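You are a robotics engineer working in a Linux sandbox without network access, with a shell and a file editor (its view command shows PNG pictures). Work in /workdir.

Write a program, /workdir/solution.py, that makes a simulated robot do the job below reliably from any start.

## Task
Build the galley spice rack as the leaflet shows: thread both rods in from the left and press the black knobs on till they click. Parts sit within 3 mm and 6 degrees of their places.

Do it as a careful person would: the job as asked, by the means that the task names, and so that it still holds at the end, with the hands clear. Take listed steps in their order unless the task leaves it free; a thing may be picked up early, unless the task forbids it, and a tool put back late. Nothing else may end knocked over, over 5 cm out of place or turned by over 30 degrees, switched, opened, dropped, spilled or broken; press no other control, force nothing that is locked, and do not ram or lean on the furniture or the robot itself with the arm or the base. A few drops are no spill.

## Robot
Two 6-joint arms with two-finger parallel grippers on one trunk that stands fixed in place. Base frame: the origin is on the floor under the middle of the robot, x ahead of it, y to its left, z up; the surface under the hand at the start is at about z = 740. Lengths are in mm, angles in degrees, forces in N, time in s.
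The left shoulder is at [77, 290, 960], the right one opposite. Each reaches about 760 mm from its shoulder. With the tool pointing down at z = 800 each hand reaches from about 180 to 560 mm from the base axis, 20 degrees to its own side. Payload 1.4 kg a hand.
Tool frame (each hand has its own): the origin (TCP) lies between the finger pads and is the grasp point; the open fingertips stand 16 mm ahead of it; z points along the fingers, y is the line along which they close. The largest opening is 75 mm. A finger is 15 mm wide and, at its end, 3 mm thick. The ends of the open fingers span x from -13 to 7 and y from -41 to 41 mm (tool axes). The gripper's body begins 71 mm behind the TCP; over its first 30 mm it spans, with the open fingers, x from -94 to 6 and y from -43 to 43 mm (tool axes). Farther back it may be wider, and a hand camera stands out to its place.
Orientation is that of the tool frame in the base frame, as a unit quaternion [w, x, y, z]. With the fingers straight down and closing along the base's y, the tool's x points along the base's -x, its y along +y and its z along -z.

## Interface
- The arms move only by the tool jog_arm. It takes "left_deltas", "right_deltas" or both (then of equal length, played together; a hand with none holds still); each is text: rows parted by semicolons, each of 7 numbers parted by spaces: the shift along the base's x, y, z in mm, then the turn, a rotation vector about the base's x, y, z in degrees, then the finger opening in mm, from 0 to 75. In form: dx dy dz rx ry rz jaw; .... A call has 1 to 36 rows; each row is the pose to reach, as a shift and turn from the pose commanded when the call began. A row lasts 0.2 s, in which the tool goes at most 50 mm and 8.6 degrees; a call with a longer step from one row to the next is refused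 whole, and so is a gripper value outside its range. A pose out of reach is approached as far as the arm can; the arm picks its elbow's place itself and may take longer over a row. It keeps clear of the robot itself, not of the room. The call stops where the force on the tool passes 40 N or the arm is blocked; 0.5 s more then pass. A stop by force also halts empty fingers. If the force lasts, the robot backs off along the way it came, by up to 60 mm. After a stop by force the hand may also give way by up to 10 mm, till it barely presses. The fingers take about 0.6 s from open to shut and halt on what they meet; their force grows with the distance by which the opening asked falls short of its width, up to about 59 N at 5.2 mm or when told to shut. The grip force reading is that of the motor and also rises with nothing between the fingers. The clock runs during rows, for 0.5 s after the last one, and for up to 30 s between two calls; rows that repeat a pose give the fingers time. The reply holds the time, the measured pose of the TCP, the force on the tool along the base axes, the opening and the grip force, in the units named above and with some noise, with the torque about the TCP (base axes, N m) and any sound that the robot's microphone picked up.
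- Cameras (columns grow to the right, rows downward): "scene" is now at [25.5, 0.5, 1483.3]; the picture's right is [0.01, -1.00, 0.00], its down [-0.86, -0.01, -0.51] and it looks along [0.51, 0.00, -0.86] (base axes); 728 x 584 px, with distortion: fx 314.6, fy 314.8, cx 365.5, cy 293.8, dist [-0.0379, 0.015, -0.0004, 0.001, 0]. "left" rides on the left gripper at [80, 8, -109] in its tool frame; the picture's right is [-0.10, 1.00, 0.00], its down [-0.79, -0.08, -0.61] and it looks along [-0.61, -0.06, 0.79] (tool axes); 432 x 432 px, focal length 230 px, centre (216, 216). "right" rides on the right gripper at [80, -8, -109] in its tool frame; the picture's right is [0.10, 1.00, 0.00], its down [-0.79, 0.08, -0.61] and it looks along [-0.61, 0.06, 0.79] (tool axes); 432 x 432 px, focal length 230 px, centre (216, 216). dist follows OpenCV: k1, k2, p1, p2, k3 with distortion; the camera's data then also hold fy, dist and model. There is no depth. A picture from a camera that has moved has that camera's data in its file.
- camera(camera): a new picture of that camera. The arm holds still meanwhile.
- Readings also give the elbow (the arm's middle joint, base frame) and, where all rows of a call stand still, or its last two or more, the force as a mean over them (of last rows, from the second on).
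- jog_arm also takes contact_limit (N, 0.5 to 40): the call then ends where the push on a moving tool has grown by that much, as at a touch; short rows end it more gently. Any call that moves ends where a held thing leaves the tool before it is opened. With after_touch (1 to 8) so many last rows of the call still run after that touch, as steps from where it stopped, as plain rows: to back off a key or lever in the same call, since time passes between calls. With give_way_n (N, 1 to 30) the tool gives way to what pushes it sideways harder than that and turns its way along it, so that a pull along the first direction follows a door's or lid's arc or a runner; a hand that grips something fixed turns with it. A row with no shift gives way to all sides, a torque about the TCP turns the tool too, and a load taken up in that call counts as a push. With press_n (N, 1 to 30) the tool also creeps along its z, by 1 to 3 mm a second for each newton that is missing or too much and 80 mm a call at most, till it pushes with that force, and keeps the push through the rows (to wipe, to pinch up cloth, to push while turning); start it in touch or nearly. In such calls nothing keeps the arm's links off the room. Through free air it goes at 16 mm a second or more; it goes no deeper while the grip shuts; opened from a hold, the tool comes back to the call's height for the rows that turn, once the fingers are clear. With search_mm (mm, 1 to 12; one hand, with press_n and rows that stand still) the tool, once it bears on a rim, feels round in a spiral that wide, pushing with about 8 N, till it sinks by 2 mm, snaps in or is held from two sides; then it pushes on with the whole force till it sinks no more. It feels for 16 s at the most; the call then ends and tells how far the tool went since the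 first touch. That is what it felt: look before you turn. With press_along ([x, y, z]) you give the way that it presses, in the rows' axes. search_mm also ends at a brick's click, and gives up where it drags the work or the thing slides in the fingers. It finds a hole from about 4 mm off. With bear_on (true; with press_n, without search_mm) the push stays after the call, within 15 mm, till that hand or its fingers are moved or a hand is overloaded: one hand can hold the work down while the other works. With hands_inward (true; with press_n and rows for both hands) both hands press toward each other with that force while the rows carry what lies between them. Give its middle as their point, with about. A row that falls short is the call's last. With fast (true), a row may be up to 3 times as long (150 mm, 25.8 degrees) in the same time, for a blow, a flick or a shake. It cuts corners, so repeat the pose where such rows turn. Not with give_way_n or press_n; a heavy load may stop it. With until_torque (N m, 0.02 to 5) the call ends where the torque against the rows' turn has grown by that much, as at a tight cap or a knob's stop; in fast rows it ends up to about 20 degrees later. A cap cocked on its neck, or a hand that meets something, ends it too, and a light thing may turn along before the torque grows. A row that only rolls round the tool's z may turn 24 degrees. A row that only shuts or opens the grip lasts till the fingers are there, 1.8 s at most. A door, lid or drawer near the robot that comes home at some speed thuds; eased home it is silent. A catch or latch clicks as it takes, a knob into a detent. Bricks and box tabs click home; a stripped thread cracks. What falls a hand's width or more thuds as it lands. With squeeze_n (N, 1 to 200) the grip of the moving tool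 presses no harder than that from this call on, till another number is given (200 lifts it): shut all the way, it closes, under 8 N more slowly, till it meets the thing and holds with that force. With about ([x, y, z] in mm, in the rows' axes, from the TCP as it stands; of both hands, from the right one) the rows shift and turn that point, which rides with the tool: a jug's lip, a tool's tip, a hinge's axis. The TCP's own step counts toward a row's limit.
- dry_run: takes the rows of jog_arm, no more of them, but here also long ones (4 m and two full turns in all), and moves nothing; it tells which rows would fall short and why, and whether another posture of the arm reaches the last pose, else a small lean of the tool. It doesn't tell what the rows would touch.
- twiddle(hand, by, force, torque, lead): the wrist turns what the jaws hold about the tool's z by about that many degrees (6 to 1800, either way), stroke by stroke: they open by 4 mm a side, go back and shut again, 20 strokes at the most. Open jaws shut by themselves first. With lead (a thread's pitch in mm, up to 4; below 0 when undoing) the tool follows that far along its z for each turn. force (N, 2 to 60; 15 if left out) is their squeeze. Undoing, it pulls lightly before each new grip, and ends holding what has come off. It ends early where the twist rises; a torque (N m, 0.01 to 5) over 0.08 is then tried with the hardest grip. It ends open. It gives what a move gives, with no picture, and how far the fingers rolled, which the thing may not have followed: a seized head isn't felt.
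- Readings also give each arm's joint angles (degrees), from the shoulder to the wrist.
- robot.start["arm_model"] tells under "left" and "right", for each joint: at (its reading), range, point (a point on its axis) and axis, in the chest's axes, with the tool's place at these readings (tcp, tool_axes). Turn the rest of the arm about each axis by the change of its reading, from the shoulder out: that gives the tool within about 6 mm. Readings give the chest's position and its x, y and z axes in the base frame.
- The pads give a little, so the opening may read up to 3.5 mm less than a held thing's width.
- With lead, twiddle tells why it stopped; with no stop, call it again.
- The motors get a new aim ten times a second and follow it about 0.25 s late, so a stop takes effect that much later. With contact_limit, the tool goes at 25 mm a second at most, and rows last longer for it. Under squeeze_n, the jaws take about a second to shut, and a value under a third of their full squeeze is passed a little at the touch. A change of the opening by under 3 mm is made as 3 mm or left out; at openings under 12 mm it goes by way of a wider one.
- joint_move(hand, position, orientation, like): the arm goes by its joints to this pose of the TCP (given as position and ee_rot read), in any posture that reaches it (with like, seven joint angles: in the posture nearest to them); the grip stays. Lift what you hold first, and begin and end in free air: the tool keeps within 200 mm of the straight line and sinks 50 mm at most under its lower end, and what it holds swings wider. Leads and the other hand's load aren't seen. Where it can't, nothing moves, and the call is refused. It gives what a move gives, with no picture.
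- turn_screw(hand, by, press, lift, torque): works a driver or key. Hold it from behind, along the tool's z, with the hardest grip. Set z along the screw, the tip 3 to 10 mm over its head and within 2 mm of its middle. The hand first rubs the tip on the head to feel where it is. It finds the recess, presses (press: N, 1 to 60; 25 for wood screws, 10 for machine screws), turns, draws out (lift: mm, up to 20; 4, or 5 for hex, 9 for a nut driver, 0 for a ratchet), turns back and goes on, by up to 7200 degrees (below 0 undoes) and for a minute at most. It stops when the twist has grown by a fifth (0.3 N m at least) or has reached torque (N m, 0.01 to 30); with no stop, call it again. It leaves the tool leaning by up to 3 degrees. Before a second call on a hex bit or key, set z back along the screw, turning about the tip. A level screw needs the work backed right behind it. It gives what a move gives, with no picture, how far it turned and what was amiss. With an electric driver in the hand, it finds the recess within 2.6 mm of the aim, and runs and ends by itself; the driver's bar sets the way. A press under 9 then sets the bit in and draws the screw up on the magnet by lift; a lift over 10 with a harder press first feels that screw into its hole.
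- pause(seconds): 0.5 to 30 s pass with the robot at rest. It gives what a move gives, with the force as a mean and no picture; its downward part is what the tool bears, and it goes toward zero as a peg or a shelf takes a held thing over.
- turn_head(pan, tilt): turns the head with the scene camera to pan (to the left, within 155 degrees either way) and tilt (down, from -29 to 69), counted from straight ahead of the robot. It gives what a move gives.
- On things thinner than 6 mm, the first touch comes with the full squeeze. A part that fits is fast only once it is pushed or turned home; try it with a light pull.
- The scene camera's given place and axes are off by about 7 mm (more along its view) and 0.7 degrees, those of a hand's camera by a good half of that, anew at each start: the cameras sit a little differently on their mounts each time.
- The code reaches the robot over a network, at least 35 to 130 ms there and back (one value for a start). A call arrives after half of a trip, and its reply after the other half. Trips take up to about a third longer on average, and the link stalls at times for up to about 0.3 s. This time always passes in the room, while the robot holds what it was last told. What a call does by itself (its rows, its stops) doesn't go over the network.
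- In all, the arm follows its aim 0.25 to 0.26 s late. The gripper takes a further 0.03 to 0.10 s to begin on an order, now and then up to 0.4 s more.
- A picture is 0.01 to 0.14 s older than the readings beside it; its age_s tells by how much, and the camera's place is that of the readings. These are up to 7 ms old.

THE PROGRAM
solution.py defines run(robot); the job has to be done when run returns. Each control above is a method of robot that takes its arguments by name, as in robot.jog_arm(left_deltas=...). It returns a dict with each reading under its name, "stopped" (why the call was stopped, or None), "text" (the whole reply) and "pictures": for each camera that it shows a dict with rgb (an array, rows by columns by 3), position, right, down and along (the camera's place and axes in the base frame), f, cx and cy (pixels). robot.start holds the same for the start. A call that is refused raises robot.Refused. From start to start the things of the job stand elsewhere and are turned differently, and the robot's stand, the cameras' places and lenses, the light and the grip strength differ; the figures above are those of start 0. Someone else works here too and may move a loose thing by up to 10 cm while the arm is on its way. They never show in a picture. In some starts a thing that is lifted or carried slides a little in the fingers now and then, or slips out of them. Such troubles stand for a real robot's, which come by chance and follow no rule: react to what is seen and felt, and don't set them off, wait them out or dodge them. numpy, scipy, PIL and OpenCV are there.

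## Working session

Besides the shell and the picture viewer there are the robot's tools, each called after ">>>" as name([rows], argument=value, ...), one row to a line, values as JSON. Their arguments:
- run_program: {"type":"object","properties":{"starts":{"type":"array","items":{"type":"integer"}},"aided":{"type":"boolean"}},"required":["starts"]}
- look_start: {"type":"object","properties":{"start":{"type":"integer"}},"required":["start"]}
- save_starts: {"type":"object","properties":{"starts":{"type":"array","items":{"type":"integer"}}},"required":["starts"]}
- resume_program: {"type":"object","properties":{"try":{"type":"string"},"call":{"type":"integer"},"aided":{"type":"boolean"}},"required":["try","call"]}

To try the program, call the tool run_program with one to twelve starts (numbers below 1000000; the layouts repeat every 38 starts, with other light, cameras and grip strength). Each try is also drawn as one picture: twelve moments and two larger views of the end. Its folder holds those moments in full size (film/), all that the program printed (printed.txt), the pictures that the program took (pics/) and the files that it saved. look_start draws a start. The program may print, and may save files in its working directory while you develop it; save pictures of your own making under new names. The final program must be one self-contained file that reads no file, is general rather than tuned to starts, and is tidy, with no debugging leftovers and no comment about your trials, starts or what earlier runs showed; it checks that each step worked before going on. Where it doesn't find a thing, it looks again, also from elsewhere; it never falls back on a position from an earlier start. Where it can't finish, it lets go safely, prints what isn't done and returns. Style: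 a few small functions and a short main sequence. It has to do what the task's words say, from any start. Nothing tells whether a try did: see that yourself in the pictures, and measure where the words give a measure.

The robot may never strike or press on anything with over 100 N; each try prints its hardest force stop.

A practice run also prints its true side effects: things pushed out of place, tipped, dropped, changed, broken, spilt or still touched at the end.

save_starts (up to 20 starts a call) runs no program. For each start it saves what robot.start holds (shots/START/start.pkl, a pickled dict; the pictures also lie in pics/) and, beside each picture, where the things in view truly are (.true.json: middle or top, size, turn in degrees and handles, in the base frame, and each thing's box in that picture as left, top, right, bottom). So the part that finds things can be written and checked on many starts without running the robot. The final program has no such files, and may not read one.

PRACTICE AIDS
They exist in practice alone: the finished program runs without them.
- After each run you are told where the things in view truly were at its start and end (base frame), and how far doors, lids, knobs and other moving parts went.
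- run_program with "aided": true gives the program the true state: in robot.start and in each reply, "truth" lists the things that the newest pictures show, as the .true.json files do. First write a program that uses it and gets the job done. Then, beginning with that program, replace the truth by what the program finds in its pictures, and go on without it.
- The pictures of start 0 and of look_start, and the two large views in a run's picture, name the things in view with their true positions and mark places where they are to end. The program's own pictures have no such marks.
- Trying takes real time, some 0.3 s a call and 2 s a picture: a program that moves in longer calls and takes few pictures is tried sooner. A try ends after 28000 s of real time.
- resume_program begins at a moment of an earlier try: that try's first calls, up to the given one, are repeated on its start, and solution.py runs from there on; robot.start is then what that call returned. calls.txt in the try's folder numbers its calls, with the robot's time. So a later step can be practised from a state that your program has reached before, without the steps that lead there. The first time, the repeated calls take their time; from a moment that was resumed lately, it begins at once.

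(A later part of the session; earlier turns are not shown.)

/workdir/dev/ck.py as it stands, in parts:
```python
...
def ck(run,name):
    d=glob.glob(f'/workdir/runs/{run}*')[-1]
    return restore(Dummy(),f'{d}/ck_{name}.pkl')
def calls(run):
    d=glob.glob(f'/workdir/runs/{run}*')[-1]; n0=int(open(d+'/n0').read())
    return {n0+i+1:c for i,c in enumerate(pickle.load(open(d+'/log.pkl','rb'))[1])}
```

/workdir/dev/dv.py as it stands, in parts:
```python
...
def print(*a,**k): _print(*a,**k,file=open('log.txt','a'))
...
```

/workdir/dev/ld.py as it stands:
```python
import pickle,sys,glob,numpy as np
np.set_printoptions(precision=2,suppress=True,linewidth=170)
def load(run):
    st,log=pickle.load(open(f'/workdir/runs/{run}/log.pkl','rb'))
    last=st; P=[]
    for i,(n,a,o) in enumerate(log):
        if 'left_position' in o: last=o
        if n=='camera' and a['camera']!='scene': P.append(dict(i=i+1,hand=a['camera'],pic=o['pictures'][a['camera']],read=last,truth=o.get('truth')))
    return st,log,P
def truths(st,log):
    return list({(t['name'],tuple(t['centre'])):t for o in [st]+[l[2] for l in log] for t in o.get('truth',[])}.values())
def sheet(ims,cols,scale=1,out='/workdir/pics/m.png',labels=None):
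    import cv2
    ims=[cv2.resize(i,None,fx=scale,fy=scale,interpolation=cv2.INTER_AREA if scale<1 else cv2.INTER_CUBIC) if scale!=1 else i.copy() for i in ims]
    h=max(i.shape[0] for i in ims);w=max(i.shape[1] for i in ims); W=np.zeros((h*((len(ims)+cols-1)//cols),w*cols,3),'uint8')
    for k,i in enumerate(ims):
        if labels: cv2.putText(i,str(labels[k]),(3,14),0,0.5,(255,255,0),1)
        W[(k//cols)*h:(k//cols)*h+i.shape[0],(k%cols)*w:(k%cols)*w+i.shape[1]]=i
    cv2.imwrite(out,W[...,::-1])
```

```bash
cd /workdir && cat src/l_fit.py src/m_job.py dev/dv.py dev/full.py dev/e19.py dev/ck.py dev/ov.py
```

```text
# ---------------------------------------------------------------- fitting the parts

LEVEL = NONE = np.zeros(3)


def feel_in(fit, side, end):
    """Dips a corner of the tenon into the slot, slides it to the slot's corner and rights the upright there."""
    way, tilt = np.array([side, end, 1]), np.array([-end, side, 1])
    fit.poise(way * [-2.8, -2.5, 19], tilt * [5, 7, 0], (1, 1.5, 1))
    offset = fit.push((way * [-2.8, -2.5, 14.5], tilt * [5, 7, 0], way * [0, 0, -1]),
                      (way * [0.7, 0.5, 13], tilt * [5, 7, 0], way * [0.8, 0.5, -1]))
    for k in range(7):
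        if k and offset[2] < 11.5:
            return fit.push((offset * [1, 1, 0], LEVEL, [0, 0, -3]))[2] < 3
        if offset[2] > 14.5 and (offset * way)[:2].max() > 3:
            break
        goal, force = way * [0.7, 1.5, offset[2] - 2.5], way * [0.7 + 0.1 * k, 0.9 + 0.25 * k, -1 - 0.3 * k]
        offset = fit.push(*[(goal, tilt * [4, 3, twist * min(k, 2.5)], force) for twist in (0.8, -0.8, 0)])
    return False


def fit_upright(shop, hand, home):
    """Feeling for the slot drags the base a little, so it is done toward where the base should be."""
    wanted = carry(inv(shop.base.pose) @ shop.site, home[:3, 3]) - home[:3, 3] + RANDOM.normal(0, 8, 3)
    for side, end in sorted(itertools.product((-1, 1), repeat=2), key=lambda way: -wanted[:2] @ way):
        fit = Fitting(hand, shop.base, home, [4.3 * side, -6 + 19.5 * end, -16])
        hover = fit.tool([0, 0, 26], [-5 * end, 7 * side, 0])
        if hand.clearance(hover, ROBOT, margin=9) > 0:
            break
    hand.travel(hover)
    fit.watch(shop.base, [1, 1, 0.3, 0, 0, 0.3], 0.6)
    fit.make_room(NONE)
    if not feel_in(fit, side, end):
        fit.give_up(fit.offset * [1, 1, 0] + [0, 0, 34], "the upright doesn't go into its slot")
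    settle(shop, hand, home, [0.2, 0.4, 0.2, 0.5, 0.8, 0.4])


def fit_board(shop, hand, home):
    """Lowers the board's notches over the uprights, then its upper half into their slots."""
    fit = Fitting(hand, shop.base, home, [0, 0, 30])
    hand.travel(fit.tool([0, 0, 100]))
    fit.watch(shop.base, [0.5, 1, 0.2, 0, 1, 3], 0.8)
    fit.make_room(NONE)
    fit.poise([0, 0, 89], within=(0.8, 1.2, 1.5))
    if fit.push(([0, 0, 76], LEVEL, NONE), step=2.5)[2] < 81:
        hand.glide(fit.tool([0, 0, 52]), 4)
        for aside in (0, 1.2, -1.2):
            fit.poise([0, aside, 47], within=(1.2, 0.5, 1.5))
            if fit.push(([0, aside, 32], LEVEL, NONE))[2] < 36:
                if fit.push((fit.offset * [1, 1, 0], LEVEL, NONE), step=2.5)[2] > 1.5:
                    fit.push(*[(fit.offset * [1, 1, 0], [twist, twist, 0], [0, 0, -4]) for twist in (1, -1, 0)])
                if fit.offset[2] < 2.5:
                    return settle(shop, hand, home, [0.4, 0.4, 0.2, 0.5, 0.2, 0.2])
            fit.push((fit.offset * [1, 1, 0] + [0, 0, 48], LEVEL, NONE), step=2.5)
    fit.give_up(fit.offset * [1, 1, 0] + [0, 0, 104], "the back board doesn't go into its slots")


def softness(hand, T, rack):
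    """By how many mm a newton the tool gives at a pose: along the rack and, counting less, across it."""
    with hand.imagined(T):
        levers = hand.joint_levers(T[:3, 3]) @ rack.pose[:3, :2]
    return (levers ** 2 / STIFFNESS[:, None]).sum(0) @ [1, 0.4] * 0.18 / np.pi


def pressing_pose(hand, rack, point, start):
    """The stiffest clear pose, in the rack's frame, for pressing along it on a point with the shut fingertips."""
    things = hand.obstacles()
    poses = [hand_down(point, yaw + 90 - 90 * hand.side, pitch) @ turn(0, 0, spin)
             for yaw in range(-30, 31, 10) for pitch in range(45, 86, 5) for spin in range(-180, 180, 15)]
    poses = [G @ shift(-np.clip(G[0, :3] * 60 * hand.side, [-6.8, -2.8, 16], [6.8, 2.8, 16])) for G in poses]
    near, far = (rack.pose @ shift(x, 0, 0) for x in (0, start - 20 * hand.side))
    poses = [G for G in poses if min(hand.leeway(near @ G), hand.leeway(far @ G)) > 5]
    walls = [thing for thing in things if thing[0] not in (ROD, KNOB)]
    for G in sorted(poses, key=lambda G: softness(hand, near @ G, rack)):
        if hand.clearance(far @ G, things, 0) > 12 and hand.clearance(near @ G @ shift(0, 0, -12), walls, 0) > 6:
            return G
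    raise NoWay(f"the {hand.name} hand can't press on the rack")


def presser(hand, rack, point, start):
    """Brings the shut fingertips to just before a thing that is to be pressed from an offset to a point."""
    G = pressing_pose(hand, rack, point, start)
    fit = Fitting(hand, rack, G, carry(inv(G), point))
    LOG.append(('say', 'presser', softness(hand, rack.pose @ fit.home, rack), show(fit.home)))
    hand.travel(fit.tool([start - 20 * hand.side, 0, 14]), 0)
    hand.look()
    hand.glide(fit.tool([start - 15 * hand.side, 0, 0]), 3)
    fit.poise([start - 6 * hand.side, 0, 0], within=(3, 2, 2))
    return fit


def press(fits, force):
    """Two hands press toward each other along the rack, and a little downward. True if something snaps in."""
    paths = {}
    for fit in fits:
        push = fit.place[:3, :3] @ [force * fit.hand.side, 0, -force * 0.12]
        paths[fit.hand] = fit.hand.pushing([(fit.tool(fit.offset * [1, 0, 0]), push)], fit.tip, 1.5)
    rows = max(map(len, paths.values()))
    drive({hand: path + path[-1:] * (rows - len(path)) for hand, path in paths.items()})
    LOG.append(('say', 'press', force, *[f.offset.round(1) for f in fits]))
    return "snap" in fits[0].hand.reply["text"]


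def advance(fit, offset):
    """Pushes a rod on. The rack slides along if the rod catches, so a look tells whether it got there."""
    fit.push((offset, LEVEL, NONE), step=2.5)
    fit.rack.loosen([3, 1.5, 0, 0, 0, 1])
    fit.hand.other.look()
    LOG.append(('say', 'advance', np.array(offset), fit.offset))
    return fit.offset[0] > offset[0] - 5.5


def thread(fit, x):
    """Takes the pin into a hole at whose rim the shaft would catch at offset x, and tries spot after spot for the shaft."""
    fit.poise([x - 17, 0, 0.7], within=(2, 0.8, 0.8))
    if advance(fit, [x - 2, 0, 0.7]):
        for y, z in [(0, 0), (0, 0), *ring(1.2, n=5), *ring(2.2, n=7)]:
            fit.poise([x - 3, y, z + 0.7], within=(1.5, 0.5, 0.5))
            if advance(fit, [x + 10, y, z + 0.7]):
                return True
    return False


def fit_rod(shop, hand, home):
    """Threads a rod through two uprights, which is as far as the fingers on its shaft allow."""
    base, rod, fit = shop.base, hand.load, Fitting(hand, shop.base, home, [113.5, 0, 0])
    hand.travel(fit.tool([-240, 0, 0]))
    fit.watch(base, [0.1, 1, 1, 0, 1, 1], 1.8)
    view(hand.other, carry(base.pose, [50, 0, 40]), (220, 320), lambda T: -T[1, 3])
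    fit.make_room([-78, 0, 0])
    if not (thread(fit, -210.5) and advance(fit, [-128, 0, 0.7]) and thread(fit, -110.5) and advance(fit, [-76, 0, 0.4])):
        fit.give_up([-245, 0, 0], "the rod doesn't go through the uprights")
    rod.put(shift(fit.offset[0], 0, 0) @ home, [3, 0.5, 0.5, 0, 0.3, 0.3], base)
    shop.fitted.append(rod)
    let_go(hand, 30)


def push_home(shop, rod, home):
    """Pushes a threaded rod's head up to the first upright."""
    hand = shop.left
    fit = presser(hand, shop.base, carry(home, [-113.5, 0, 0]), rod.local[0, 3] - home[0, 3])
    for _ in range(4):
        fit.push(([1, 0, 0], LEVEL, NONE), step=2.5)
        rod.put(shift(fit.offset[0], 0, 0) @ home, [3, 0.5, 0.5, 0, 0.3, 0.3], shop.base)
        shop.base.loosen([5, 2, 0, 0, 0, 1.5])
        hand.look()
        LOG.append(('say', 'rod at', fit.offset, rod.local[:3, 3]))
        if fit.offset[0] > -2.5:
            rod.put(home, [1, 0.4, 0.4, 0, 0.2, 0.2], shop.base)
            fit.push(([-25, 0, 0], LEVEL, NONE), step=4)
            return
    fit.give_up(fit.offset - [25, 0, 0], "the rod doesn't go home")


def press_on(back, fit):
    """Presses harder and harder until the knob snaps on, unless it is not on its pin or a finger slips."""
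    for force in range(5, 36, 3):
        snapped = press([back, fit], force)
        apart, aside = fit.offset[0] - back.offset[0], np.abs([*back.offset[1:], *fit.offset[1:]]).max()
        if snapped or (force > 10 and apart > 5) or apart < -9 or aside > 7:
            break
    return press([back, fit], 0) or snapped


def fit_knob(shop, hand, home):
    """Holds the knob still before the rod's pin. The other hand slides the rack up to it and backs the rod's head."""
    base, fit = shop.base, Fitting(hand, shop.base, home, [10, 0, 0])
    hand.travel(fit.tool([30, 0, 0]))
    fit.watch(base, [0.2, 1, 1, 0, 0.1, 0.1], 1.3)
    back = presser(hand.other, base, [-109.5, *home[1:3, 3]], 0)
    back.push((NONE, LEVEL, [0.5, 0, 0]))
    fit.line_up([13.5, 0.3, 0], (1.3, 0.5, 0.5))
    slid = back.push(([6, 0, 0], LEVEL, [2.3, 0, 0]))[0]
    base.local = base.local @ shift(slid, 0, 0)
    base.loosen([2, 1, 0, 0, 0, 0.7])
    for eye in shop.hands:
        eye.look()
    snapped = press_on(back, fit)
    back.push((back.offset - [25, 0, 0], LEVEL, NONE), step=4)
    if not snapped:
        fit.push((fit.offset + [22, 0, 0], LEVEL, NONE), step=3)
    base.loosen([10, 4, 0, 0, 0, 2])
    hand.look()
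    if not snapped and fit.offset[0] > 3:
        raise Trouble("the knob doesn't snap on")
    hand.load.put(home, [1, 0.5, 0.5, 3, 1, 1], base)
    shop.fitted.append(hand.load)
    let_go(hand, 38)


def settle(shop, hand, home, play):
    """Lets go of a part and makes sure by sight that it sits at its home."""
    part = hand.load
    shop.base.local = shop.base.local @ shift((inv(shop.base.pose) @ part.pose @ inv(home))[:3, 3] * [1, 1, 0])
    shop.base.loosen([2, 2, 0, 0, 0, 1.5])
    part.put(home, [1, 1, 2, 2, 2, 1.5], shop.base)
    let_go(hand, hand.hold_grip.jaw)
    seen = hand.other.look().get(part) or hand.look().get(part)
    seen = seen or view(hand, part.middle, (220, 320), lambda T: 0).get(part)
    miss = step_of(inv(home) @ part.local)
    LOG.append(('say', 'seated', miss))
    if not seen:
        raise Lost(part)
    if np.abs(miss).max() > 3:
        raise Trouble(f"the {part.name} doesn't sit at its place")
    shop.world.fuse(shop.base, part, home, np.diag(1 / np.square(play)))
    shop.fitted.append(part)


def fetch(shop, parts, home, fitters):
    """Gets one of these parts into a hand that can fit it. Gives that hand and the part's home on the rack."""
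    parts = [part for part in parts if part not in shop.fitted]
    for part in parts:
        if not part.located:
            raise Lost(part)
    for _ in range(6):
        hand = next((hand for hand in shop.hands if hand.load), None)
        if hand is None:
            (_, hand, grip), part = max(((best_way(shop, part, shop.base.pose @ home, fitters), part) for part in parts), key=lambda c: c[0][0])
            LOG.append(('say', 'take', part.name, hand.name, _, show(grip.pose)))
            park(hand.other)
            take(hand, part, grip)
            continue
        things = hand.obstacles()
        score, P = best_fit(hand, hand.load.shape, inv(hand.load.local), shop.base.pose @ home, things)
        if score > 0 and hand in fitters and hand.hold_grip.fits:
            return hand, inv(shop.base.pose) @ P
        LOG.append(('say', 'regrip', score))
        regrip(hand, shop.base.pose @ home)
    raise Trouble("no grip was found")


# ---------------------------------------------------------------- the job

def add(shop, parts, home, fitters, fit):
    place_base(shop)
    fit(shop, *fetch(shop, parts, home, fitters))


def hole(shop, slot, height):
    """The frame of an upright's hole, at the height where a rod rests in it, in the base's axes."""
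    upright = min(shop.uprights, key=lambda upright: abs(upright.local[0, 3] - slot))
    return shift(0, *carry(upright.local, [0, -28, height - 0.7])[1:])


def steps(shop):
    """What is to be done, in the leaflet's order: a name, whether it is done, and how to do it."""
    def has(count):
        return lambda: len(shop.fitted) >= count
    yield "find the parts", lambda: shop.surveyed, lambda: survey(shop)
    for k, x in enumerate(SLOTS[::-1]):
        yield "set an upright", has(1 + k), lambda: add(shop, shop.uprights, shift(x, 0.7, 18), shop.hands, fit_upright)
    yield "slide in the back board", has(4), lambda: add(shop, [shop.board], shift(0, 28, 18), shop.hands, fit_board)
    for k, z in enumerate((28, 60)):
        yield "thread a rod", has(5 + k), lambda: add(shop, shop.rods, shift(4, 0, 0) @ hole(shop, -100, z), [shop.left], fit_rod)
        yield ("push the rod home", lambda: shop.fitted[4 + k].local[0, 3] > 2,
               lambda: push_home(shop, shop.fitted[4 + k], shift(4, 0, 0) @ hole(shop, -100, z)))
    for k, z in enumerate((28, 60)):
        yield "press a knob on", has(7 + k), lambda: add(shop, shop.knobs, hole(shop, 100, z) @ standing(116, 0, 180, 0), [shop.right], fit_knob)


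def recover(shop, trouble):
    """Takes stock after a mishap."""
    for hand in shop.hands:
        if hand.force.any():
            hand.relax()
    if isinstance(trouble, Lost):
        find_again(shop, trouble.body)


# ================================================================ development harness
import pickle, time, sys, os, traceback
np.set_printoptions(precision=2,suppress=True,linewidth=170)
class Rec:
    def __init__(s,r): s.r=r; s.start=r.start; s.log=[]; s.Refused=r.Refused; s.truth={}; s.n0=0
    def __getstate__(s): return {'n0':s.n0+len(s.log)}
    def __setstate__(s,d): s.__dict__.update(d)
    def __getattr__(s,n):
        f=getattr(s.r,n)
        def g(**k):
            o=f(**k); s.log.append((n,k,o))
            if o.get('stopped'): print('   STOP',s.n,n,o['stopped'])
            for l in o['text'].split('\n'):
                if 'out of reach' in l or 'fall short' in l or 'leant' in l or 'sound' in l or 'hear' in l or 'click' in l or 'thud' in l: print('   SOUND',s.n,l[:150])
            return o
        return g
    @property
    def n(s): return s.n0+len(s.log)
    def save(s): open('n0','w').write(str(s.n0)); pickle.dump((s.start,s.log),open('log.pkl','wb'))
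def overlay(rgb,pic,C,W,s=2):
    im=cv2.resize(rgb,None,fx=s,fy=s,interpolation=cv2.INTER_CUBIC)
    for b in W.known():
        v=View(pic,C,b.pose,*W.scene([b]))
        for p,ba,o in zip((v.uv+.5)*s-.5,v.bare,v.outline): cv2.circle(im,(int(round(p[0]*8)),int(round(p[1]*8))),5,(0,255,0) if ba else (0,255,255) if o else (255,0,255),-1,cv2.LINE_AA,3)
    return im
_look=Hand.look; LOUD=[1]
def look(s,*a,**k):
    flush(); os.makedirs('ov',exist_ok=True); Pk(open(f'ov/{s.robot.n+1:03d}.pkl','wb')).dump(s); o=_look(s,*a,**k); pickle.dump(s.robot.log[-1][2]['pictures'][s.name],open(f'ov/{s.robot.n:03d}.shot','wb'))
    LOG[:]=[l for l in LOG if LOUD[0]>1 or (LOUD[0] and l[0]!='gripper' and l[3]>(90 if l[2]>.5 else 25) or l[0] in LOUD[1:])]; LOG and (print(f'  look {s.robot.n} {s.name[0]}',end=' '), flush(True))
    cv2.imwrite(f'ov/{s.robot.n:03d}.jpg',overlay(s.robot.log[-1][2]['pictures'][s.name]['rgb'],s.picture,s.camera.pose,s.world)[:700,:,::-1],[1,92])
    return o
Hand.look=look
def fmt(l):
    if l[0]=='search': return f'    search {l[1]}{l[2][:4]}'
    if l[0]=='poise': return f'[poise {l[1]} {l[2].round(1)}]'
    if l[0]=='say': return '['+' '.join(str(np.round(x,2)) if not isinstance(x,str) else x for x in l[1:])+']'
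    return f'{l[0][:9]}{"*" if l[1]>1 else ""}:{l[2]:.2f}/{l[3]:.0f}/{np.linalg.norm(l[4][:3]):.1f}'
OUT=[]
_print=print
def print(*a,**k): _print(*a,**k,file=open('log.txt','a'))
def flush(force=False):
    LOG[:]=[l for l in LOG if LOUD[0]>1 or not (l[0]=='say' and l[1]=='push' or l[0]=='poise' and l[1]<8)]
    if LOG or force: print(' '.join(map(fmt,LOG)).replace('np.float64',''))
    del LOG[:]
SHAPES={k:v for k,v in globals().items() if isinstance(v,Shape)}
class Pk(pickle.Pickler):
    def persistent_id(s,o):
        if isinstance(o,Shape):
            for k,v in SHAPES.items():
                if v is o: return ('S',k)
        if isinstance(o,Grip): return ('G',tuple(o))
        if isinstance(o,Picture) or (isinstance(o,np.ndarray) and o.ndim==3 and o.dtype==np.uint8): return ('N',None)
        if isinstance(o,type) and o.__name__ in ('Workshop','World','Hand','Body','Rec','Shape'): return ('S',o.__name__)
class Up(pickle.Unpickler):
    def persistent_load(s,p): return globals()[p[1]] if p[0]=='S' else Grip(*p[1]) if p[0]=='G' else None
def checkpoint(shop,name):
    flush(); print(f'== {name} at call {shop.left.robot.n} t={shop.left.reply["t"]} cpu={time.process_time():.0f}')
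    for h in shop.hands: h.reply={k:v for k,v in h.reply.items() if k!='pictures'}
    Pk(open(f'ck_{name}.pkl','wb')).dump(shop)
def restore(robot,path):
    shop=Up(open(path,'rb')).load(); n0=shop.left.robot.n0; robot.n0=n0
    shop.world.screens=[]
    for h in shop.hands:
        h.robot=robot; h.picture=Picture({'f':230,'cx':216,'cy':216,'rgb':np.ones((432,432,3))},1)
        if not hasattr(h,'force'): h.force=np.zeros(3)
        if not hasattr(h,'doubt'): h.friction,h.sense,h.doubt=FRICTION,np.zeros(6),np.tile(np.eye(2)*.3**2,(6,1,1))
    return shop
def show(T): return np.r_[T[:3,3],rotvec(T)]
def truth(shop,name):
    o=shop.left.robot.camera(camera='scene'); return [(t['centre'],t['yaw'],t['tilt']) for t in o.get('truth',[]) if name in t['name']]
def run(robot):
    robot=Rec(robot)
    try: main(robot)
    except Exception: flush(); print(traceback.format_exc()); _print(traceback.format_exc()[-600:])
    finally: flush(); robot.save()

def st(h,tag,ref,body=None,point=None):
    flush(); b=body or h.load; T=inv(ref)@b.pose
    print(tag,h.robot.n,'part',np.r_[carry(T,[0,0,0] if point is None else point),rotvec(T)].round(1),'F',h.reply[h.name+'_wrist_force'],'w',h.width)

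def st(h,tag,ref,body=None,point=None):
    flush(); b=body or h.load; T=inv(ref)@b.pose
    print(tag,h.robot.n,'part',np.r_[carry(T,[0,0,0] if point is None else point),rotvec(T)].round(1),'F',h.reply[h.name+'_wrist_force'],'w',h.width)
def tr(shop):
    o=shop.left.robot.camera(camera='scene').get('truth')
    if o: print('  T',[(t['name'][-4:],[int(v) for v in t['centre']]) for t in o if any(k in t['name'] for k in ('end knob','guard','base','rack ')) and t['centre'][0]<345])
def play(shop,last=99):
    said=[]
    try:
        for k,(name,done,step) in enumerate(steps(shop)):
            if k>last: return
            trouble=None
            for attempt in range(9):
                if done(): break
                if attempt==8: said.append('GAVE UP'); return
                try:
                    if trouble: recover(shop,trouble)
                    trouble=None; step()
                    if done(): checkpoint(shop,str(k))
                except Trouble as t:
                    trouble=t; flush(); print(f"!! {k} {name} @{shop.left.robot.n}: {t}"); said.append(f"{k}@{shop.left.robot.n}:{str(t)[4:34]}"); checkpoint(shop,f'{k}x{attempt}')
        for hand in shop.hands: park(hand)
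        said.append('ALL DONE')
    finally: _print('; '.join(said),shop.left.robot.n)
def main(robot):
    LOUD[:]=[0]; shop=Workshop(robot); play(shop); tr(shop)
# offline: load a checkpoint with a dummy robot
exec(open('/workdir/dev/lk.py').read())
class Dummy:
    n=0; n0=0
    def dry_run(s,**k): return {'text':'ok'}
def ck(run,name):
    d=glob.glob(f'/workdir/runs/{run}*')[-1]
    return restore(Dummy(),f'{d}/ck_{name}.pkl')
def calls(run):
    d=glob.glob(f'/workdir/runs/{run}*')[-1]; n0=int(open(d+'/n0').read())
    return {n0+i+1:c for i,c in enumerate(pickle.load(open(d+'/log.pkl','rb'))[1])}
import sys,glob; sys.path.insert(0,'/workdir/dev')
from ld import *
import cv2
run=sorted(glob.glob(f'/workdir/runs/{sys.argv[1]}*'))[-1]; sc=float(sys.argv[2]); I=sys.argv[3:]
ims=[]
for i in I:
    raw=i.endswith('r'); n=int(i.rstrip('r'))
    if raw:
        st,log=pickle.load(open(run+'/log.pkl','rb')); n0=int(open(run+'/n0').read()) if glob.glob(run+'/n0') else 0
        ims.append(cv2.resize(list(log[n-1-n0][2]['pictures'].values())[0]['rgb'],None,fx=2,fy=2,interpolation=cv2.INTER_CUBIC)[:620])
    else: ims.append(cv2.imread(f'{run}/ov/{n:03d}.jpg')[:620,:,::-1])
sheet(ims,2 if sc>.7 else 3,sc,labels=I)
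```

```bash
cd /workdir && cut -c1-260 runs/066_start1/log.txt | sed -n 1,200p | grep -n -v '^$' | tail -60; ls runs/066_start1/ov | tr '\n' ' ' | cut -c1-1500; cat dev/lk.py
```

```text
91:!! 9 press a knob on @497: the left arm finds no clear way
92:== 9x0 at call 497 t=1051.5 cpu=134
93:[doubt 65.47]
94:[doubt 65.43]
95:[doubt 65.43]
96:[doubt 65.43]
97:[presser 2.74 [-125.93  -31.58   46.93  -70.48   91.86  -49.35]]
98:[at [ 0.5 -0.4  0.6] [0.3 0.1 0.1]] [poise 9 [ 19.7 -44.8   6.6]]
99:   SOUND 522 right hand out of reach, approached as far as the arm can: row 6 (row 6: the arm would meet the robot's body; short by 10.0 mm and 2.0 degrees)
100:!! 9 press a knob on @522: the right arm was stopped on its way
101:== 9x1 at call 522 t=1100.9 cpu=140
102:   SOUND 524 right hand would fall short: row 1, 2, 3, 4, 5 (row 1: the arm would meet the robot's body; short by 11.0 mm and 2.0 degrees; no clear posture reaches
103:   SOUND 525 right hand would fall short: row 1, 2, 3, 4, 5, 6, 7, 8, 9, 10, 11, 12 (row 1: the arm would meet the robot's body; short by 6.0 mm and 1.0 degrees; n
104:   SOUND 526 right hand would fall short: row 5, 6, 7, 8 (row 5: the arm would meet the robot's body; short by 11.0 mm and 1.0 degrees; no clear posture reaches th
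105:   SOUND 527 right hand would fall short: row 1, 2, 3, 4, 5, 6, 7, 8, 9, 10, 11, 12, 13, 14, 15, 16, 17, 18, 19 (row 1: the arm would meet the robot's body; short 
106:   SOUND 528 right hand would fall short: row 6, 7, 8, 9, 10, 11, 12, 13 (row 6: the arm would meet the robot's body; short by 12.0 mm and 2.0 degrees; no clear po
107:   SOUND 529 right hand would fall short: row 2, 3, 4, 5, 6, 7, 8, 9, 10, 11 (row 2: the arm would meet the robot's body; short by 11.0 mm and 0.0 degrees; no clea
108:!! 9 press a knob on @529: the right arm finds no clear way
109:== 9x2 at call 529 t=1102.1 cpu=140
110:   SOUND 530 right hand would fall short: row 1, 2, 3, 4, 5 (row 1: the arm would meet the robot's body; short by 11.0 mm and 2.0 degrees; no clear posture reaches
111:   SOUND 531 right hand would fall short: row 1, 2, 3, 4, 5, 6, 7, 8, 9, 10, 11, 12 (row 1: the arm would meet the robot's body; short by 6.0 mm and 1.0 degrees; n
112:   SOUND 532 right hand would fall short: row 5, 6, 7, 8 (row 5: the arm would meet the robot's body; short by 11.0 mm and 1.0 degrees; no clear posture reaches th
113:   SOUND 533 right hand would fall short: row 1, 2, 3, 4, 5, 6, 7, 8, 9, 10, 11, 12, 13, 14, 15, 16, 17, 18, 19 (row 1: the arm would meet the robot's body; short 
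114:   SOUND 534 right hand would fall short: row 6, 7, 8, 9, 10, 11, 12, 13 (row 6: the arm would meet the robot's body; short by 12.0 mm and 2.0 degrees; no clear po
115:   SOUND 535 right hand would fall short: row 2, 3, 4, 5, 6, 7, 8, 9, 10, 11 (row 2: the arm would meet the robot's body; short by 11.0 mm and 0.0 degrees; no clea
116:!! 9 press a knob on @535: the right arm finds no clear way
117:== 9x3 at call 535 t=1102.1 cpu=140
118:   SOUND 536 right hand would fall short: row 1, 2, 3, 4, 5 (row 1: the arm would meet the robot's body; short by 11.0 mm and 2.0 degrees; no clear posture reaches
119:   SOUND 537 right hand would fall short: row 1, 2, 3, 4, 5, 6, 7, 8, 9, 10, 11, 12 (row 1: the arm would meet the robot's body; short by 6.0 mm and 1.0 degrees; n
120:   SOUND 538 right hand would fall short: row 5, 6, 7, 8 (row 5: the arm would meet the robot's body; short by 11.0 mm and 1.0 degrees; no clear posture reaches th
121:   SOUND 539 right hand would fall short: row 1, 2, 3, 4, 5, 6, 7, 8, 9, 10, 11, 12, 13, 14, 15, 16, 17, 18, 19 (row 1: the arm would meet the robot's body; short 
122:   SOUND 540 right hand would fall short: row 6, 7, 8, 9, 10, 11, 12, 13 (row 6: the arm would meet the robot's body; short by 12.0 mm and 2.0 degrees; no clear po
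123:   SOUND 541 right hand would fall short: row 2, 3, 4, 5, 6, 7, 8, 9, 10, 11 (row 2: the arm would meet the robot's body; short by 11.0 mm and 0.0 degrees; no clea
124:!! 9 press a knob on @541: the right arm finds no clear way
125:== 9x4 at call 541 t=1102.1 cpu=141
126:   SOUND 542 right hand would fall short: row 1, 2, 3, 4, 5 (row 1: the arm would meet the robot's body; short by 11.0 mm and 2.0 degrees; no clear posture reaches
127:   SOUND 543 right hand would fall short: row 1, 2, 3, 4, 5, 6, 7, 8, 9, 10, 11, 12 (row 1: the arm would meet the robot's body; short by 6.0 mm and 1.0 degrees; n
128:   SOUND 544 right hand would fall short: row 5, 6, 7, 8 (row 5: the arm would meet the robot's body; short by 11.0 mm and 1.0 degrees; no clear posture reaches th
129:   SOUND 545 right hand would fall short: row 1, 2, 3, 4, 5, 6, 7, 8, 9, 10, 11, 12, 13, 14, 15, 16, 17, 18, 19 (row 1: the arm would meet the robot's body; short 
130:   SOUND 546 right hand would fall short: row 6, 7, 8, 9, 10, 11, 12, 13 (row 6: the arm would meet the robot's body; short by 12.0 mm and 2.0 degrees; no clear po
131:   SOUND 547 right hand would fall short: row 2, 3, 4, 5, 6, 7, 8, 9, 10, 11 (row 2: the arm would meet the robot's body; short by 11.0 mm and 0.0 degrees; no clea
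132:!! 9 press a knob on @547: the right arm finds no clear way
133:== 9x5 at call 547 t=1102.1 cpu=141
134:   SOUND 548 right hand would fall short: row 1, 2, 3, 4, 5 (row 1: the arm would meet the robot's body; short by 11.0 mm and 2.0 degrees; no clear posture reaches
135:   SOUND 549 right hand would fall short: row 1, 2, 3, 4, 5, 6, 7, 8, 9, 10, 11, 12 (row 1: the arm would meet the robot's body; short by 6.0 mm and 1.0 degrees; n
136:   SOUND 550 right hand would fall short: row 5, 6, 7, 8 (row 5: the arm would meet the robot's body; short by 11.0 mm and 1.0 degrees; no clear posture reaches th
137:   SOUND 551 right hand would fall short: row 1, 2, 3, 4, 5, 6, 7, 8, 9, 10, 11, 12, 13, 14, 15, 16, 17, 18, 19 (row 1: the arm would meet the robot's body; short 
138:   SOUND 552 right hand would fall short: row 6, 7, 8, 9, 10, 11, 12, 13 (row 6: the arm would meet the robot's body; short by 12.0 mm and 2.0 degrees; no clear po
139:   SOUND 553 right hand would fall short: row 2, 3, 4, 5, 6, 7, 8, 9, 10, 11 (row 2: the arm would meet the robot's body; short by 11.0 mm and 0.0 degrees; no clea
140:!! 9 press a knob on @553: the right arm finds no clear way
141:== 9x6 at call 553 t=1102.1 cpu=141
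142:   SOUND 554 right hand would fall short: row 1, 2, 3, 4, 5 (row 1: the arm would meet the robot's body; short by 11.0 mm and 2.0 degrees; no clear posture reaches
143:   SOUND 555 right hand would fall short: row 1, 2, 3, 4, 5, 6, 7, 8, 9, 10, 11, 12 (row 1: the arm would meet the robot's body; short by 6.0 mm and 1.0 degrees; n
144:   SOUND 556 right hand would fall short: row 5, 6, 7, 8 (row 5: the arm would meet the robot's body; short by 11.0 mm and 1.0 degrees; no clear posture reaches th
145:   SOUND 557 right hand would fall short: row 1, 2, 3, 4, 5, 6, 7, 8, 9, 10, 11, 12, 13, 14, 15, 16, 17, 18, 19 (row 1: the arm would meet the robot's body; short 
146:   SOUND 558 right hand would fall short: row 6, 7, 8, 9, 10, 11, 12, 13 (row 6: the arm would meet the robot's body; short by 12.0 mm and 2.0 degrees; no clear po
147:   SOUND 559 right hand would fall short: row 2, 3, 4, 5, 6, 7, 8, 9, 10, 11 (row 2: the arm would meet the robot's body; short by 11.0 mm and 0.0 degrees; no clea
148:!! 9 press a knob on @559: the right arm finds no clear way
149:== 9x7 at call 559 t=1102.1 cpu=141
150:  T [('base', [226, -90, 784]), ('ight', [330, -42, 781]), ('ight', [262, -115, 782]), ('ight', [209, -200, 782]), ('oard', [277, -127, 753]), (' rod', [227, 67, 747]), (' rod', [266, 65, 747]), ('knob', [319, -127, 780])]
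007.jpg 007.pkl 007.shot 010.jpg 010.pkl 010.shot 014.jpg 014.pkl 014.shot 018.jpg 018.pkl 018.shot 021.jpg 021.pkl 021.shot 024.jpg 024.pkl 024.shot 027.jpg 027.pkl 027.shot 030.jpg 030.pkl 030.shot 033.jpg 033.pkl 033.shot 036.jpg 036.pkl 036.shot 040.jpg 040.pkl 040.shot 044.jpg 044.pkl 044.shot 047.jpg 047.pkl 047.shot 052.jpg 052.pkl 052.shot 055.jpg 055.pkl 055.shot 058.jpg 058.pkl 058.shot 061.jpg 061.pkl 061.shot 064.jpg 064.pkl 064.shot 067.jpg 067.pkl 067.shot 071.jpg 071.pkl 071.shot 075.jpg 075.pkl 075.shot 079.jpg 079.pkl 079.shot 086.jpg 086.pkl 086.shot 092.jpg 092.pkl 092.shot 104.jpg 104.pkl 104.shot 110.jpg 110.pkl 110.shot 113.jpg 113.pkl 113.shot 124.jpg 124.pkl 124.shot 129.jpg 129.pkl 129.shot 132.jpg 132.pkl 132.shot 146.jpg 146.pkl 146.shot 150.jpg 150.pkl 150.shot 160.jpg 160.pkl 160.shot 166.jpg 166.pkl 166.shot 169.jpg 169.pkl 169.shot 177.jpg 177.pkl 177.shot 180.jpg 180.pkl 180.shot 189.jpg 189.pkl 189.shot 192.jpg 192.pkl 192.shot 205.jpg 205.pkl 205.shot 210.jpg 210.pkl 210.shot 212.jpg 212.pkl 212.shot 223.jpg 223.pkl 223.shot 226.jpg 226.pkl 226.shot 236.jpg 236.pkl 236.shot 241.jpg 241.pkl 241.shot 244.jpg 244.pkl 244.shot 253.jpg 253.pkl 253.shot 256.jpg 256.pkl 256.shot 274.jpg 274.pkl 274.shot 279.jpg 279.pkl 279.shot 282.jpg 282.pkl 282.shot 294.jpg 294.pkl 294.shot 297.jpg 297.pkl 297.shot 302.jpg 302.pkl 302.shot 305.jpg 305.pkl 305.shot 308.jpg 308.pkl 308.shot 311.jpg 311.pkl 311.shot 314.jpg 314.pkl 314.shot 318.jpg 318.pkl 318.shot 
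# offline access to saved looks: h,pic=saved(run,idx)
import sys,pickle,glob,time
exec(''.join(open(f).read() for f in sorted(glob.glob('/workdir/src/[a-y]_*.py')))+open('/workdir/dev/dv.py').read())
print=_print
def saved(run,i):
    d=glob.glob(f'/workdir/runs/{run}*')[-1] if '/' not in run else run
    h=Up(open(f'{d}/ov/{i:03d}.pkl','rb')).load(); h.shot=pickle.load(open(f'{d}/ov/{i:03d}.shot','rb'))
    h.picture=Picture(h.shot,h.tint); h.world.screens=h.other.parts(h.other.q)[1:4]; return h
def looks(run): return sorted(int(f[-8:-5]) for f in glob.glob(f'/workdir/runs/{run}*/ov/*.shot'))
def body(h,name,k=0): return [b for b in h.world.bodies if b.name==name][k]
def zoom(h,b,T=None,s=4,half=110):
    T=b.pose if T is None else T; v=View(h.picture,h.camera.pose,T,*h.world.scene([b])); c=np.clip(np.median(v.uv,0).astype(int),half,432-half)-half
    im=cv2.resize(h.shot['rgb'][c[1]:c[1]+2*half,c[0]:c[0]+2*half],None,fx=s,fy=s,interpolation=cv2.INTER_CUBIC)
    uv=v.uv+v.normal*(v.outline*OUTLINE_BIAS[v.stuff])[:,None]
    miss,worth=h.picture.find_edges(v.stuff,uv,v.normal,v.outline,v.bare,1); f=worth*np.exp(-.5*(miss/.7)**2)
    for p,g,w in zip((v.uv-c+.5)*s-.5,f,worth): cv2.circle(im,(int(p[0]*8),int(p[1]*8)),9,(0,255,0) if g>.6 else (0,128,255) if w<.5 else (255,0,0),-1,cv2.LINE_AA,3)
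    return im
def sheet(ims): cv2.imwrite('/workdir/pics/m.png',np.hstack(ims)[...,::-1])
```

```bash
cd /workdir && cut -c1-240 runs/066_start1/log.txt | sed -n 52,90p; python3 dev/ov.py 066_start1 0.55 282 294 297 302 305 308 311 314 318
```

```text
[at [-213.    -0.9    1. ] [-0.1  0.2 -0.1]]
[advance [-212.5    0.     0.7] [-212.98   -0.94    0.97]] [poise 8 [0.6 0.8 0.3]] [at [-201.6   -0.8    2. ] [-0.5 -0.3  0.1]]
[advance [-200.5    0.     0.7] [-201.56   -0.83    2.04]] [at [-129.4   -0.9    1.4] [-0.1  0.2  0.1]]
[advance [-128.     0.     0.7] [-129.34   -0.88    1.3 ]] [at [-111.3    2.4    1.6] [ 0.3 -0.1 -0. ]]
[advance [-112.5    0.     0.7] [-111.28    2.61    1.78]] [at [-101.8    0.9    0. ] [ 0.1 -0.2  0.1]]
[advance [-100.5    0.     0.7] [-101.79    1.38    0.2 ]] [at [-80.2  -3.4  -1.6] [-0.3  0.5  0.7]]
[advance [-76.    0.    0.4] [-80.2   -3.33  -1.6 ]]
== 5 at call 380 t=800.1 cpu=112
[presser 3.1 [-126.36  -27.23   50.21  158.81  -13.89   74.05]]
[at [ 2.   0.2 -0.3] [-0.2  0.   0. ]]
[rod at [ 1.09 -1.09 -0.99] [  6.04 -27.36  45.14]] [at [-22.   -0.4   1.7] [-0.2  0.5 -0.4]]
== 6 at call 389 t=825.7 cpu=113
[take rod left 22.42 [-96.    -6.     3.46  20.46 132.27  76.37]]
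[poise 8 [-1.5 -0.5 -1. ]]
[doubt 72.18]
[doubt 71.45]
[doubt 71.44]
[doubt 71.44]
[at [-213.2   -2.5    0. ] [-0.2  0.   0.2]]
[advance [-212.5    0.     0.7] [-213.21   -2.47    0.02]] [at [-201.3   -1.3   -0.1] [-0.3 -0.2  0. ]]
[advance [-200.5    0.     0.7] [-201.28   -1.34   -0.11]] [at [-127.9   -0.     0. ] [-0.1 -0.1  0.2]]
[advance [-128.     0.     0.7] [-127.9    -0.07    0.05]] [at [-112.8    0.3    0.2] [-0.5 -0.3  0.1]]
[advance [-112.5    0.     0.7] [-112.84    0.3     0.21]] [at [-101.8   -0.5   -0.5] [-0.   0.   0.2]]
[advance [-100.5    0.     0.7] [-101.84   -0.46   -0.49]] [at [-76.5  -1.9   1.3] [ 0.   0.3 -0.1]]
[advance [-76.    0.    0.4] [-76.48  -1.96   1.29]]
== 7 at call 449 t=948.6 cpu=122
[presser 2.06 [-126.87  -27.44   77.73 -151.81    0.    -96.71]]
[at [ 0.8 -0.2 -1.7] [-0.   0.  -0.6]]
[rod at [-0.49  0.56 -1.87] [  4.79 -27.44  77.13]] [at [-22.2   1.4  -1.1] [-0.3 -0.1  0.3]]
== 8 at call 461 t=980.9 cpu=124
[take knob right 26.45 [ -7.82   0.    11.8  171.67  -0.    54.13]]
[poise 9 [-6.4  3.  -3.3]]
[doubt 65.48]
[doubt 65.43]
[doubt 65.43]
[doubt 65.43]
   SOUND 496 left hand would fall short: row 19 (row 19: the arm would meet the robot's body; short by 9.0 mm and 1.0 degrees; no clear posture reaches the last po
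   SOUND 497 left hand would fall short: row 18 (row 18: the arm would meet the robot's body; short by 8.0 mm and 2.0 degrees; no clear posture reaches the last po
[presser 2.63 [-126.16  -23.39   48.34  -73.84   80.58  -45.06]]
```

View /workdir/pics/m.png

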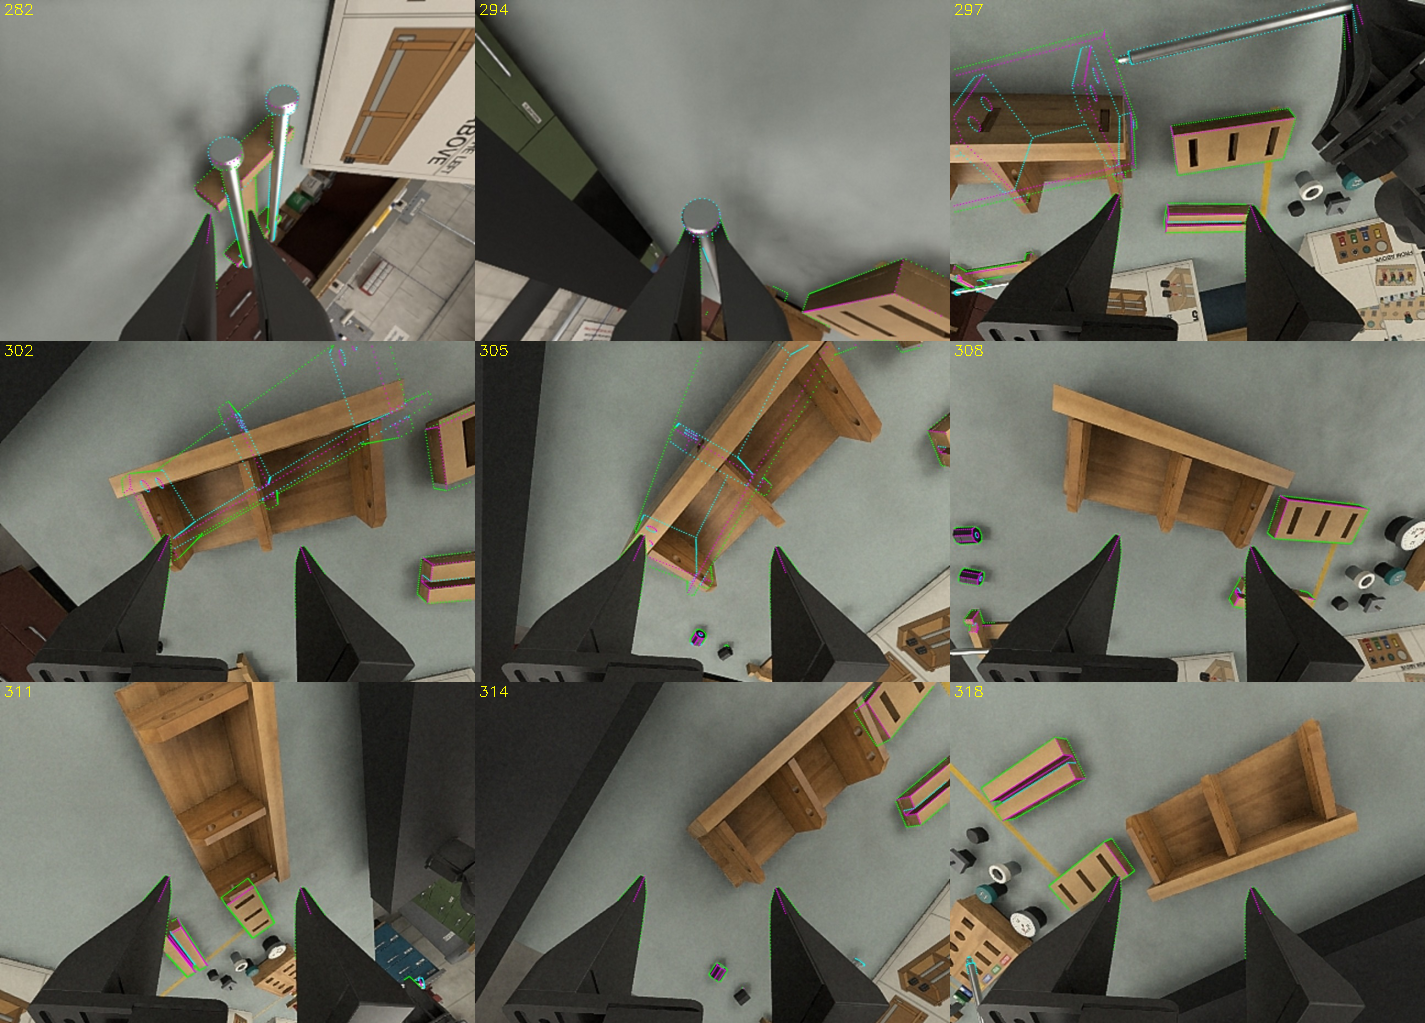

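```bash
cd /workdir && cut -c1-240 runs/066_start1/log.txt | sed -n 36,50p; cat > /tmp/a.py <<'E'
exec(open('/workdir/dev/ck.py').read())
C=calls('066_start1')
for i in range(250,299):
    n,k,o=C[i]
    if n=='dry_run': continue
    t=[(x['name'][-4:],x['centre'],x.get('tilt')) for x in o.get('truth',[]) if 'base' in x['name']]
    print(i,n,k.get('camera',''),[kk[0] for kk in k if 'delt' in kk],o['t'],'L',o['left_position'],o['left_wrist_force'],'R',o['right_position'],o['stopped'],t,[l for l in o['text'].split('\n') if 'heard' in l])
E
python3 /tmp/a.py | cut -c1-220
```

```text
[doubt 9.81]
!! 5 thread a rod @297: the base is not where it was
== 5x0 at call 297 t=631.1 cpu=78
    search base[((0.47), (0.48), 394), ((0.24), (0.24), 429), ((0.33), (0.34), 348), ((0.46), (0.48), 394)]
    search base[((0.2), (0.21), 270), ((0.22), (0.22), 349), ((0.18), (0.18), 327), ((0.16), (0.17), 304)]
    search base[((0.43), (0.44), 379), ((0.31), (0.32), 249), ((0.28), (0.29), 404), ((0.2), (0.2), 348)]
    search base[((0.33), (0.34), 354), ((0.26), (0.26), 366), ((0.21), (0.21), 410), ((0.21), (0.22), 252)]
    search base[((0.18), (0.19), 342), ((0.27), (0.28), 272), ((0.15), (0.16), 423), ((0.16), (0.16), 394)]
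    search base[((0.23), (0.23), 489), ((0.24), (0.24), 390), ((0.24), (0.25), 408), ((0.19), (0.19), 475)]
    search base[((0.25), (0.26), 365), ((0.32), (0.33), 409), ((0.25), (0.25), 363), ((0.33), (0.33), 409)]
!! 5 thread a rod @328: the base was not found
== 5x1 at call 328 t=708.8 cpu=107
[doubt 71.5]
[doubt 70.98]
[doubt 70.96]
250 jog_arm  ['l'] 524.8 L [536.3, 118.2, 854.3] [0.2, 0.7, -5.4] R [252.2, -379.1, 1015.1] None [('base', [302.0, -15.0, 749.0], 0)] []
252 jog_arm  ['l'] 530.8 L [325.2, -77.6, 935.7] [0.5, 0.1, 1.4] R [252.5, -379.5, 1015.4] None [('base', [302.0, -15.0, 749.0], 0)] []Traceback (most recent call last):
  File "/tmp/a.py", line 7, in <module>
    print(i,n,k.get('camera',''),[kk[0] for kk in k if 'delt' in kk],o['t'],'L',o['left_position'],o['left_wrist_force'],'R',o['right_position'],o['stopped'],t,[l for l in o['text'].split('\n') if 'heard' in l])
                                                                     ~^^^^^
KeyError: 't'
```

```bash
cd /workdir && cat > dev/tl.py <<'E'
# timeline: tl.py RUN from to [name]
exec(open('/workdir/dev/ck.py').read())
C=calls(sys.argv[1]); nm=sys.argv[4] if len(sys.argv)>4 else 'base'
for i in range(int(sys.argv[2]),int(sys.argv[3])+1):
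    if i not in C: continue
    n,k,o=C[i]
    if n=='dry_run': continue
    t=[([round(v) for v in x['centre']],x.get('yaw'),x.get('tilt')) for x in o.get('truth',[]) if nm in x['name']]
    if n=='camera': print(i,'look',k['camera'],t); continue
    s=[kk[:-7] for kk in k if 'delt' in kk]
    print(i,''.join(x[0] for x in s),k[s[0]+'_deltas'].count(';')+1,o['t'],*[f"{[round(v) for v in o[x+'_position']]} F{[round(v) for v in o[x+'_wrist_force']]} w{o[x+'_gripper_width']}" for x in s],o['stopped'] or '',t or '',*[l for l in o['text'].split('\n') if 'heard' in l])
E
python3 dev/tl.py 066_start1 252 298 | cut -c1-200
```

```text
252 l 26 530.8 [325, -78, 936] F[0, 0, 1] w6.3  [([302, -15, 749], -90.0, 0)]
253 look left [([302, -15, 749], -90.0, 0)]
255 r 22 539.5 [195, -118, 1010] F[2, -3, 4] w74.8  [([302, -15, 749], -90.0, 0)]
256 look right [([302, -15, 749], -90.0, 0)]
258 r 22 545.5 [254, -373, 1010] F[2, 2, 3] w74.8  [([302, -15, 749], -90.0, 0)]
259 l 5 547.1 [326, -75, 933] F[7, -10, 1] w6.3  [([302, -15, 749], -90.0, 0)]
260 l 5 548.7 [325, -75, 937] F[6, -10, 0] w6.3  [([302, -15, 749], -90.0, 0)]
261 l 5 550.3 [325, -72, 932] F[3, -5, 1] w6.3  [([302, -15, 749], -90.0, 0)]
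262 l 5 551.8 [325, -72, 934] F[1, -2, -4] w6.3  [([302, -15, 749], -90.0, 0)]
263 l 5 553.4 [325, -74, 935] F[-3, 4, -4] w6.3  [([302, -15, 749], -90.0, 0)]
264 l 10 556.0 [322, -71, 925] F[3, -5, 6] w6.3  [([302, -15, 749], -90.0, 0)]
265 l 12 559.0 [323, -78, 917] F[3, -5, 12] w6.3  [([302, -15, 749], -90.0, 0)]
266 l 8 561.1 [324, -79, 914] F[0, -4, 19] w6.5  [([302, -15, 749], -90.0, 0)]
267 l 7 563.1 [323, -81, 912] F[-3, 1, 19] w6.5  [([302, -15, 749], -90.0, 0)]
268 l 27 569.1 [327, -79, 850] F[-3, -1, 7] w6.3  [([303, -16, 749], -91.0, 0)]
269 l 7 571.1 [328, -76, 843] F[2, -3, 10] w6.3  [([304, -16, 749], -91.0, 0)]
270 l 3 572.3 [328, -76, 842] F[-7, 9, 12] w6.3  [([304, -16, 749], -91.0, 0)]
271 l 3 573.7 [328, -69, 813] F[0, -1, 2] w30.3  [([304, -16, 749], -91.0, 0)]
272 l 18 577.9 [328, -51, 833] F[-2, 0, -5] w30.3  [([304, -16, 749], -91.0, 0)]
273 l 13 581.1 [329, -52, 834] F[0, -1, -4] w30.3  [([304, -16, 749], -91.0, 0)]
274 look right [([304, -16, 749], -91.0, 0)]
276 r 5 586.3 [254, -376, 1011] F[-2, 3, -3] w74.8  [([304, -16, 749], -91.0, 0)]
278 l 21 591.3 [495, -135, 802] F[0, -2, 4] w20.2  [([297, -20, 784], -106.0, 90)]
279 look left [([297, -20, 784], -106.0, 90)]
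280 l 10 594.3 [520, -168, 805] F[-8, 8, 4] w20.2  [([297, -20, 784], -106.0, 90)]
281 l 6 596.0 [519, -170, 820] F[7, -9, -4] w20.2  [([297, -20, 784], -106.0, 90)]
282 look left [([297, -20, 784], -106.0, 90)]
283 l 7 598.4 [534, -174, 806] F[-9, 10, 3] w20.2  [([297, -20, 784], -106.0, 90)]
284 l 5 600.0 [533, -171, 804] F[8, -11, -5] w20.2  [([297, -20, 784], -106.0, 90)]
285 l 5 601.5 [532, -172, 808] F[8, -10, -5] w20.2  [([297, -20, 784], -106.0, 90)]
286 l 7 603.5 [546, -176, 794] F[-9, 10, 4] w20.2  [([297, -20, 784], -106.0, 90)]
287 l 5 605.1 [546, -175, 796] F[9, -10, -5] w20.2  [([297, -20, 784], -106.0, 90)]
288 l 5 606.6 [545, -175, 796] F[8, -9, -4] w20.2  [([297, -20, 784], -106.0, 90)]
289 l 3 608.5 [545, -174, 796] F[9, -10, -1] w8.8  [([297, -20, 784], -106.0, 90)]
290 l 15 612.0 [544, -170, 821] F[0, 0, -6] w8.8  [([297, -20, 784], -106.0, 90)]
292 l 26 618.1 [539, 280, 1077] F[7, -2, 3] w8.8  [([297, -20, 784], -106.0, 90)]
293 l 26 624.0 [279, 322, 781] F[0, -2, 2] w8.8  [([297, -20, 784], -106.0, 90)]
294 look left [([297, -20, 784], -106.0, 90)]
296 r 25 631.1 [288, 155, 961] F[-1, -3, 0] w74.8  [([297, -20, 784], -106.0, 90)]
297 look right [([297, -20, 784], -106.0, 90)]
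```

```bash
cd /workdir && cut -c1-420 runs/066_start1/log.txt | sed -n 24,35p; python3 dev/ov.py 066_start1 0.8 256 274
```

```text
== 2 at call 205 t=434.4 cpu=56
[take upright left 32.13 [   0.     -6.     72.   -127.28  127.28    0.  ]]
[doubt 0.95]
[doubt 0.56] [at [ 0.1  1.2 14.8] [ 4.8  6.7 -0.1]] [at [ 1.7 -1.1 11.5] [4.  3.4 0.1]] [at [ 1.7 -2.   8.5] [3.9 2.9 0.7]] [at [ 0.6 -2.2 -0.6] [0.1 0.3 0.5]]
[seated [ 0.   -0.04  0.17  0.1   0.23 -0.2 ]]
== 3 at call 236 t=495.1 cpu=63
[take back board left 29.1 [ 40.   0.  74.   0. 165.   0.]]
[doubt 1.33]
[doubt 0.47] [at [-3.3 -2.5 80.4] [-0.4  0.8 -0.2]] [poise 9 [ -9.4   0.5 -17. ]] [at [4.2 3.5 5.1] [-0.3  0.5 -1.1]] [at [-0.   3.9 -2.2] [-0.2  0.8 -0.5]]
[seated [ 0.27  0.63  0.04 -0.41  0.4   0.1 ]]
== 4 at call 274 t=581.1 cpu=71
[take rod left 23.94 [-96.    -4.9    4.9   15.54 140.    57.99]]
```

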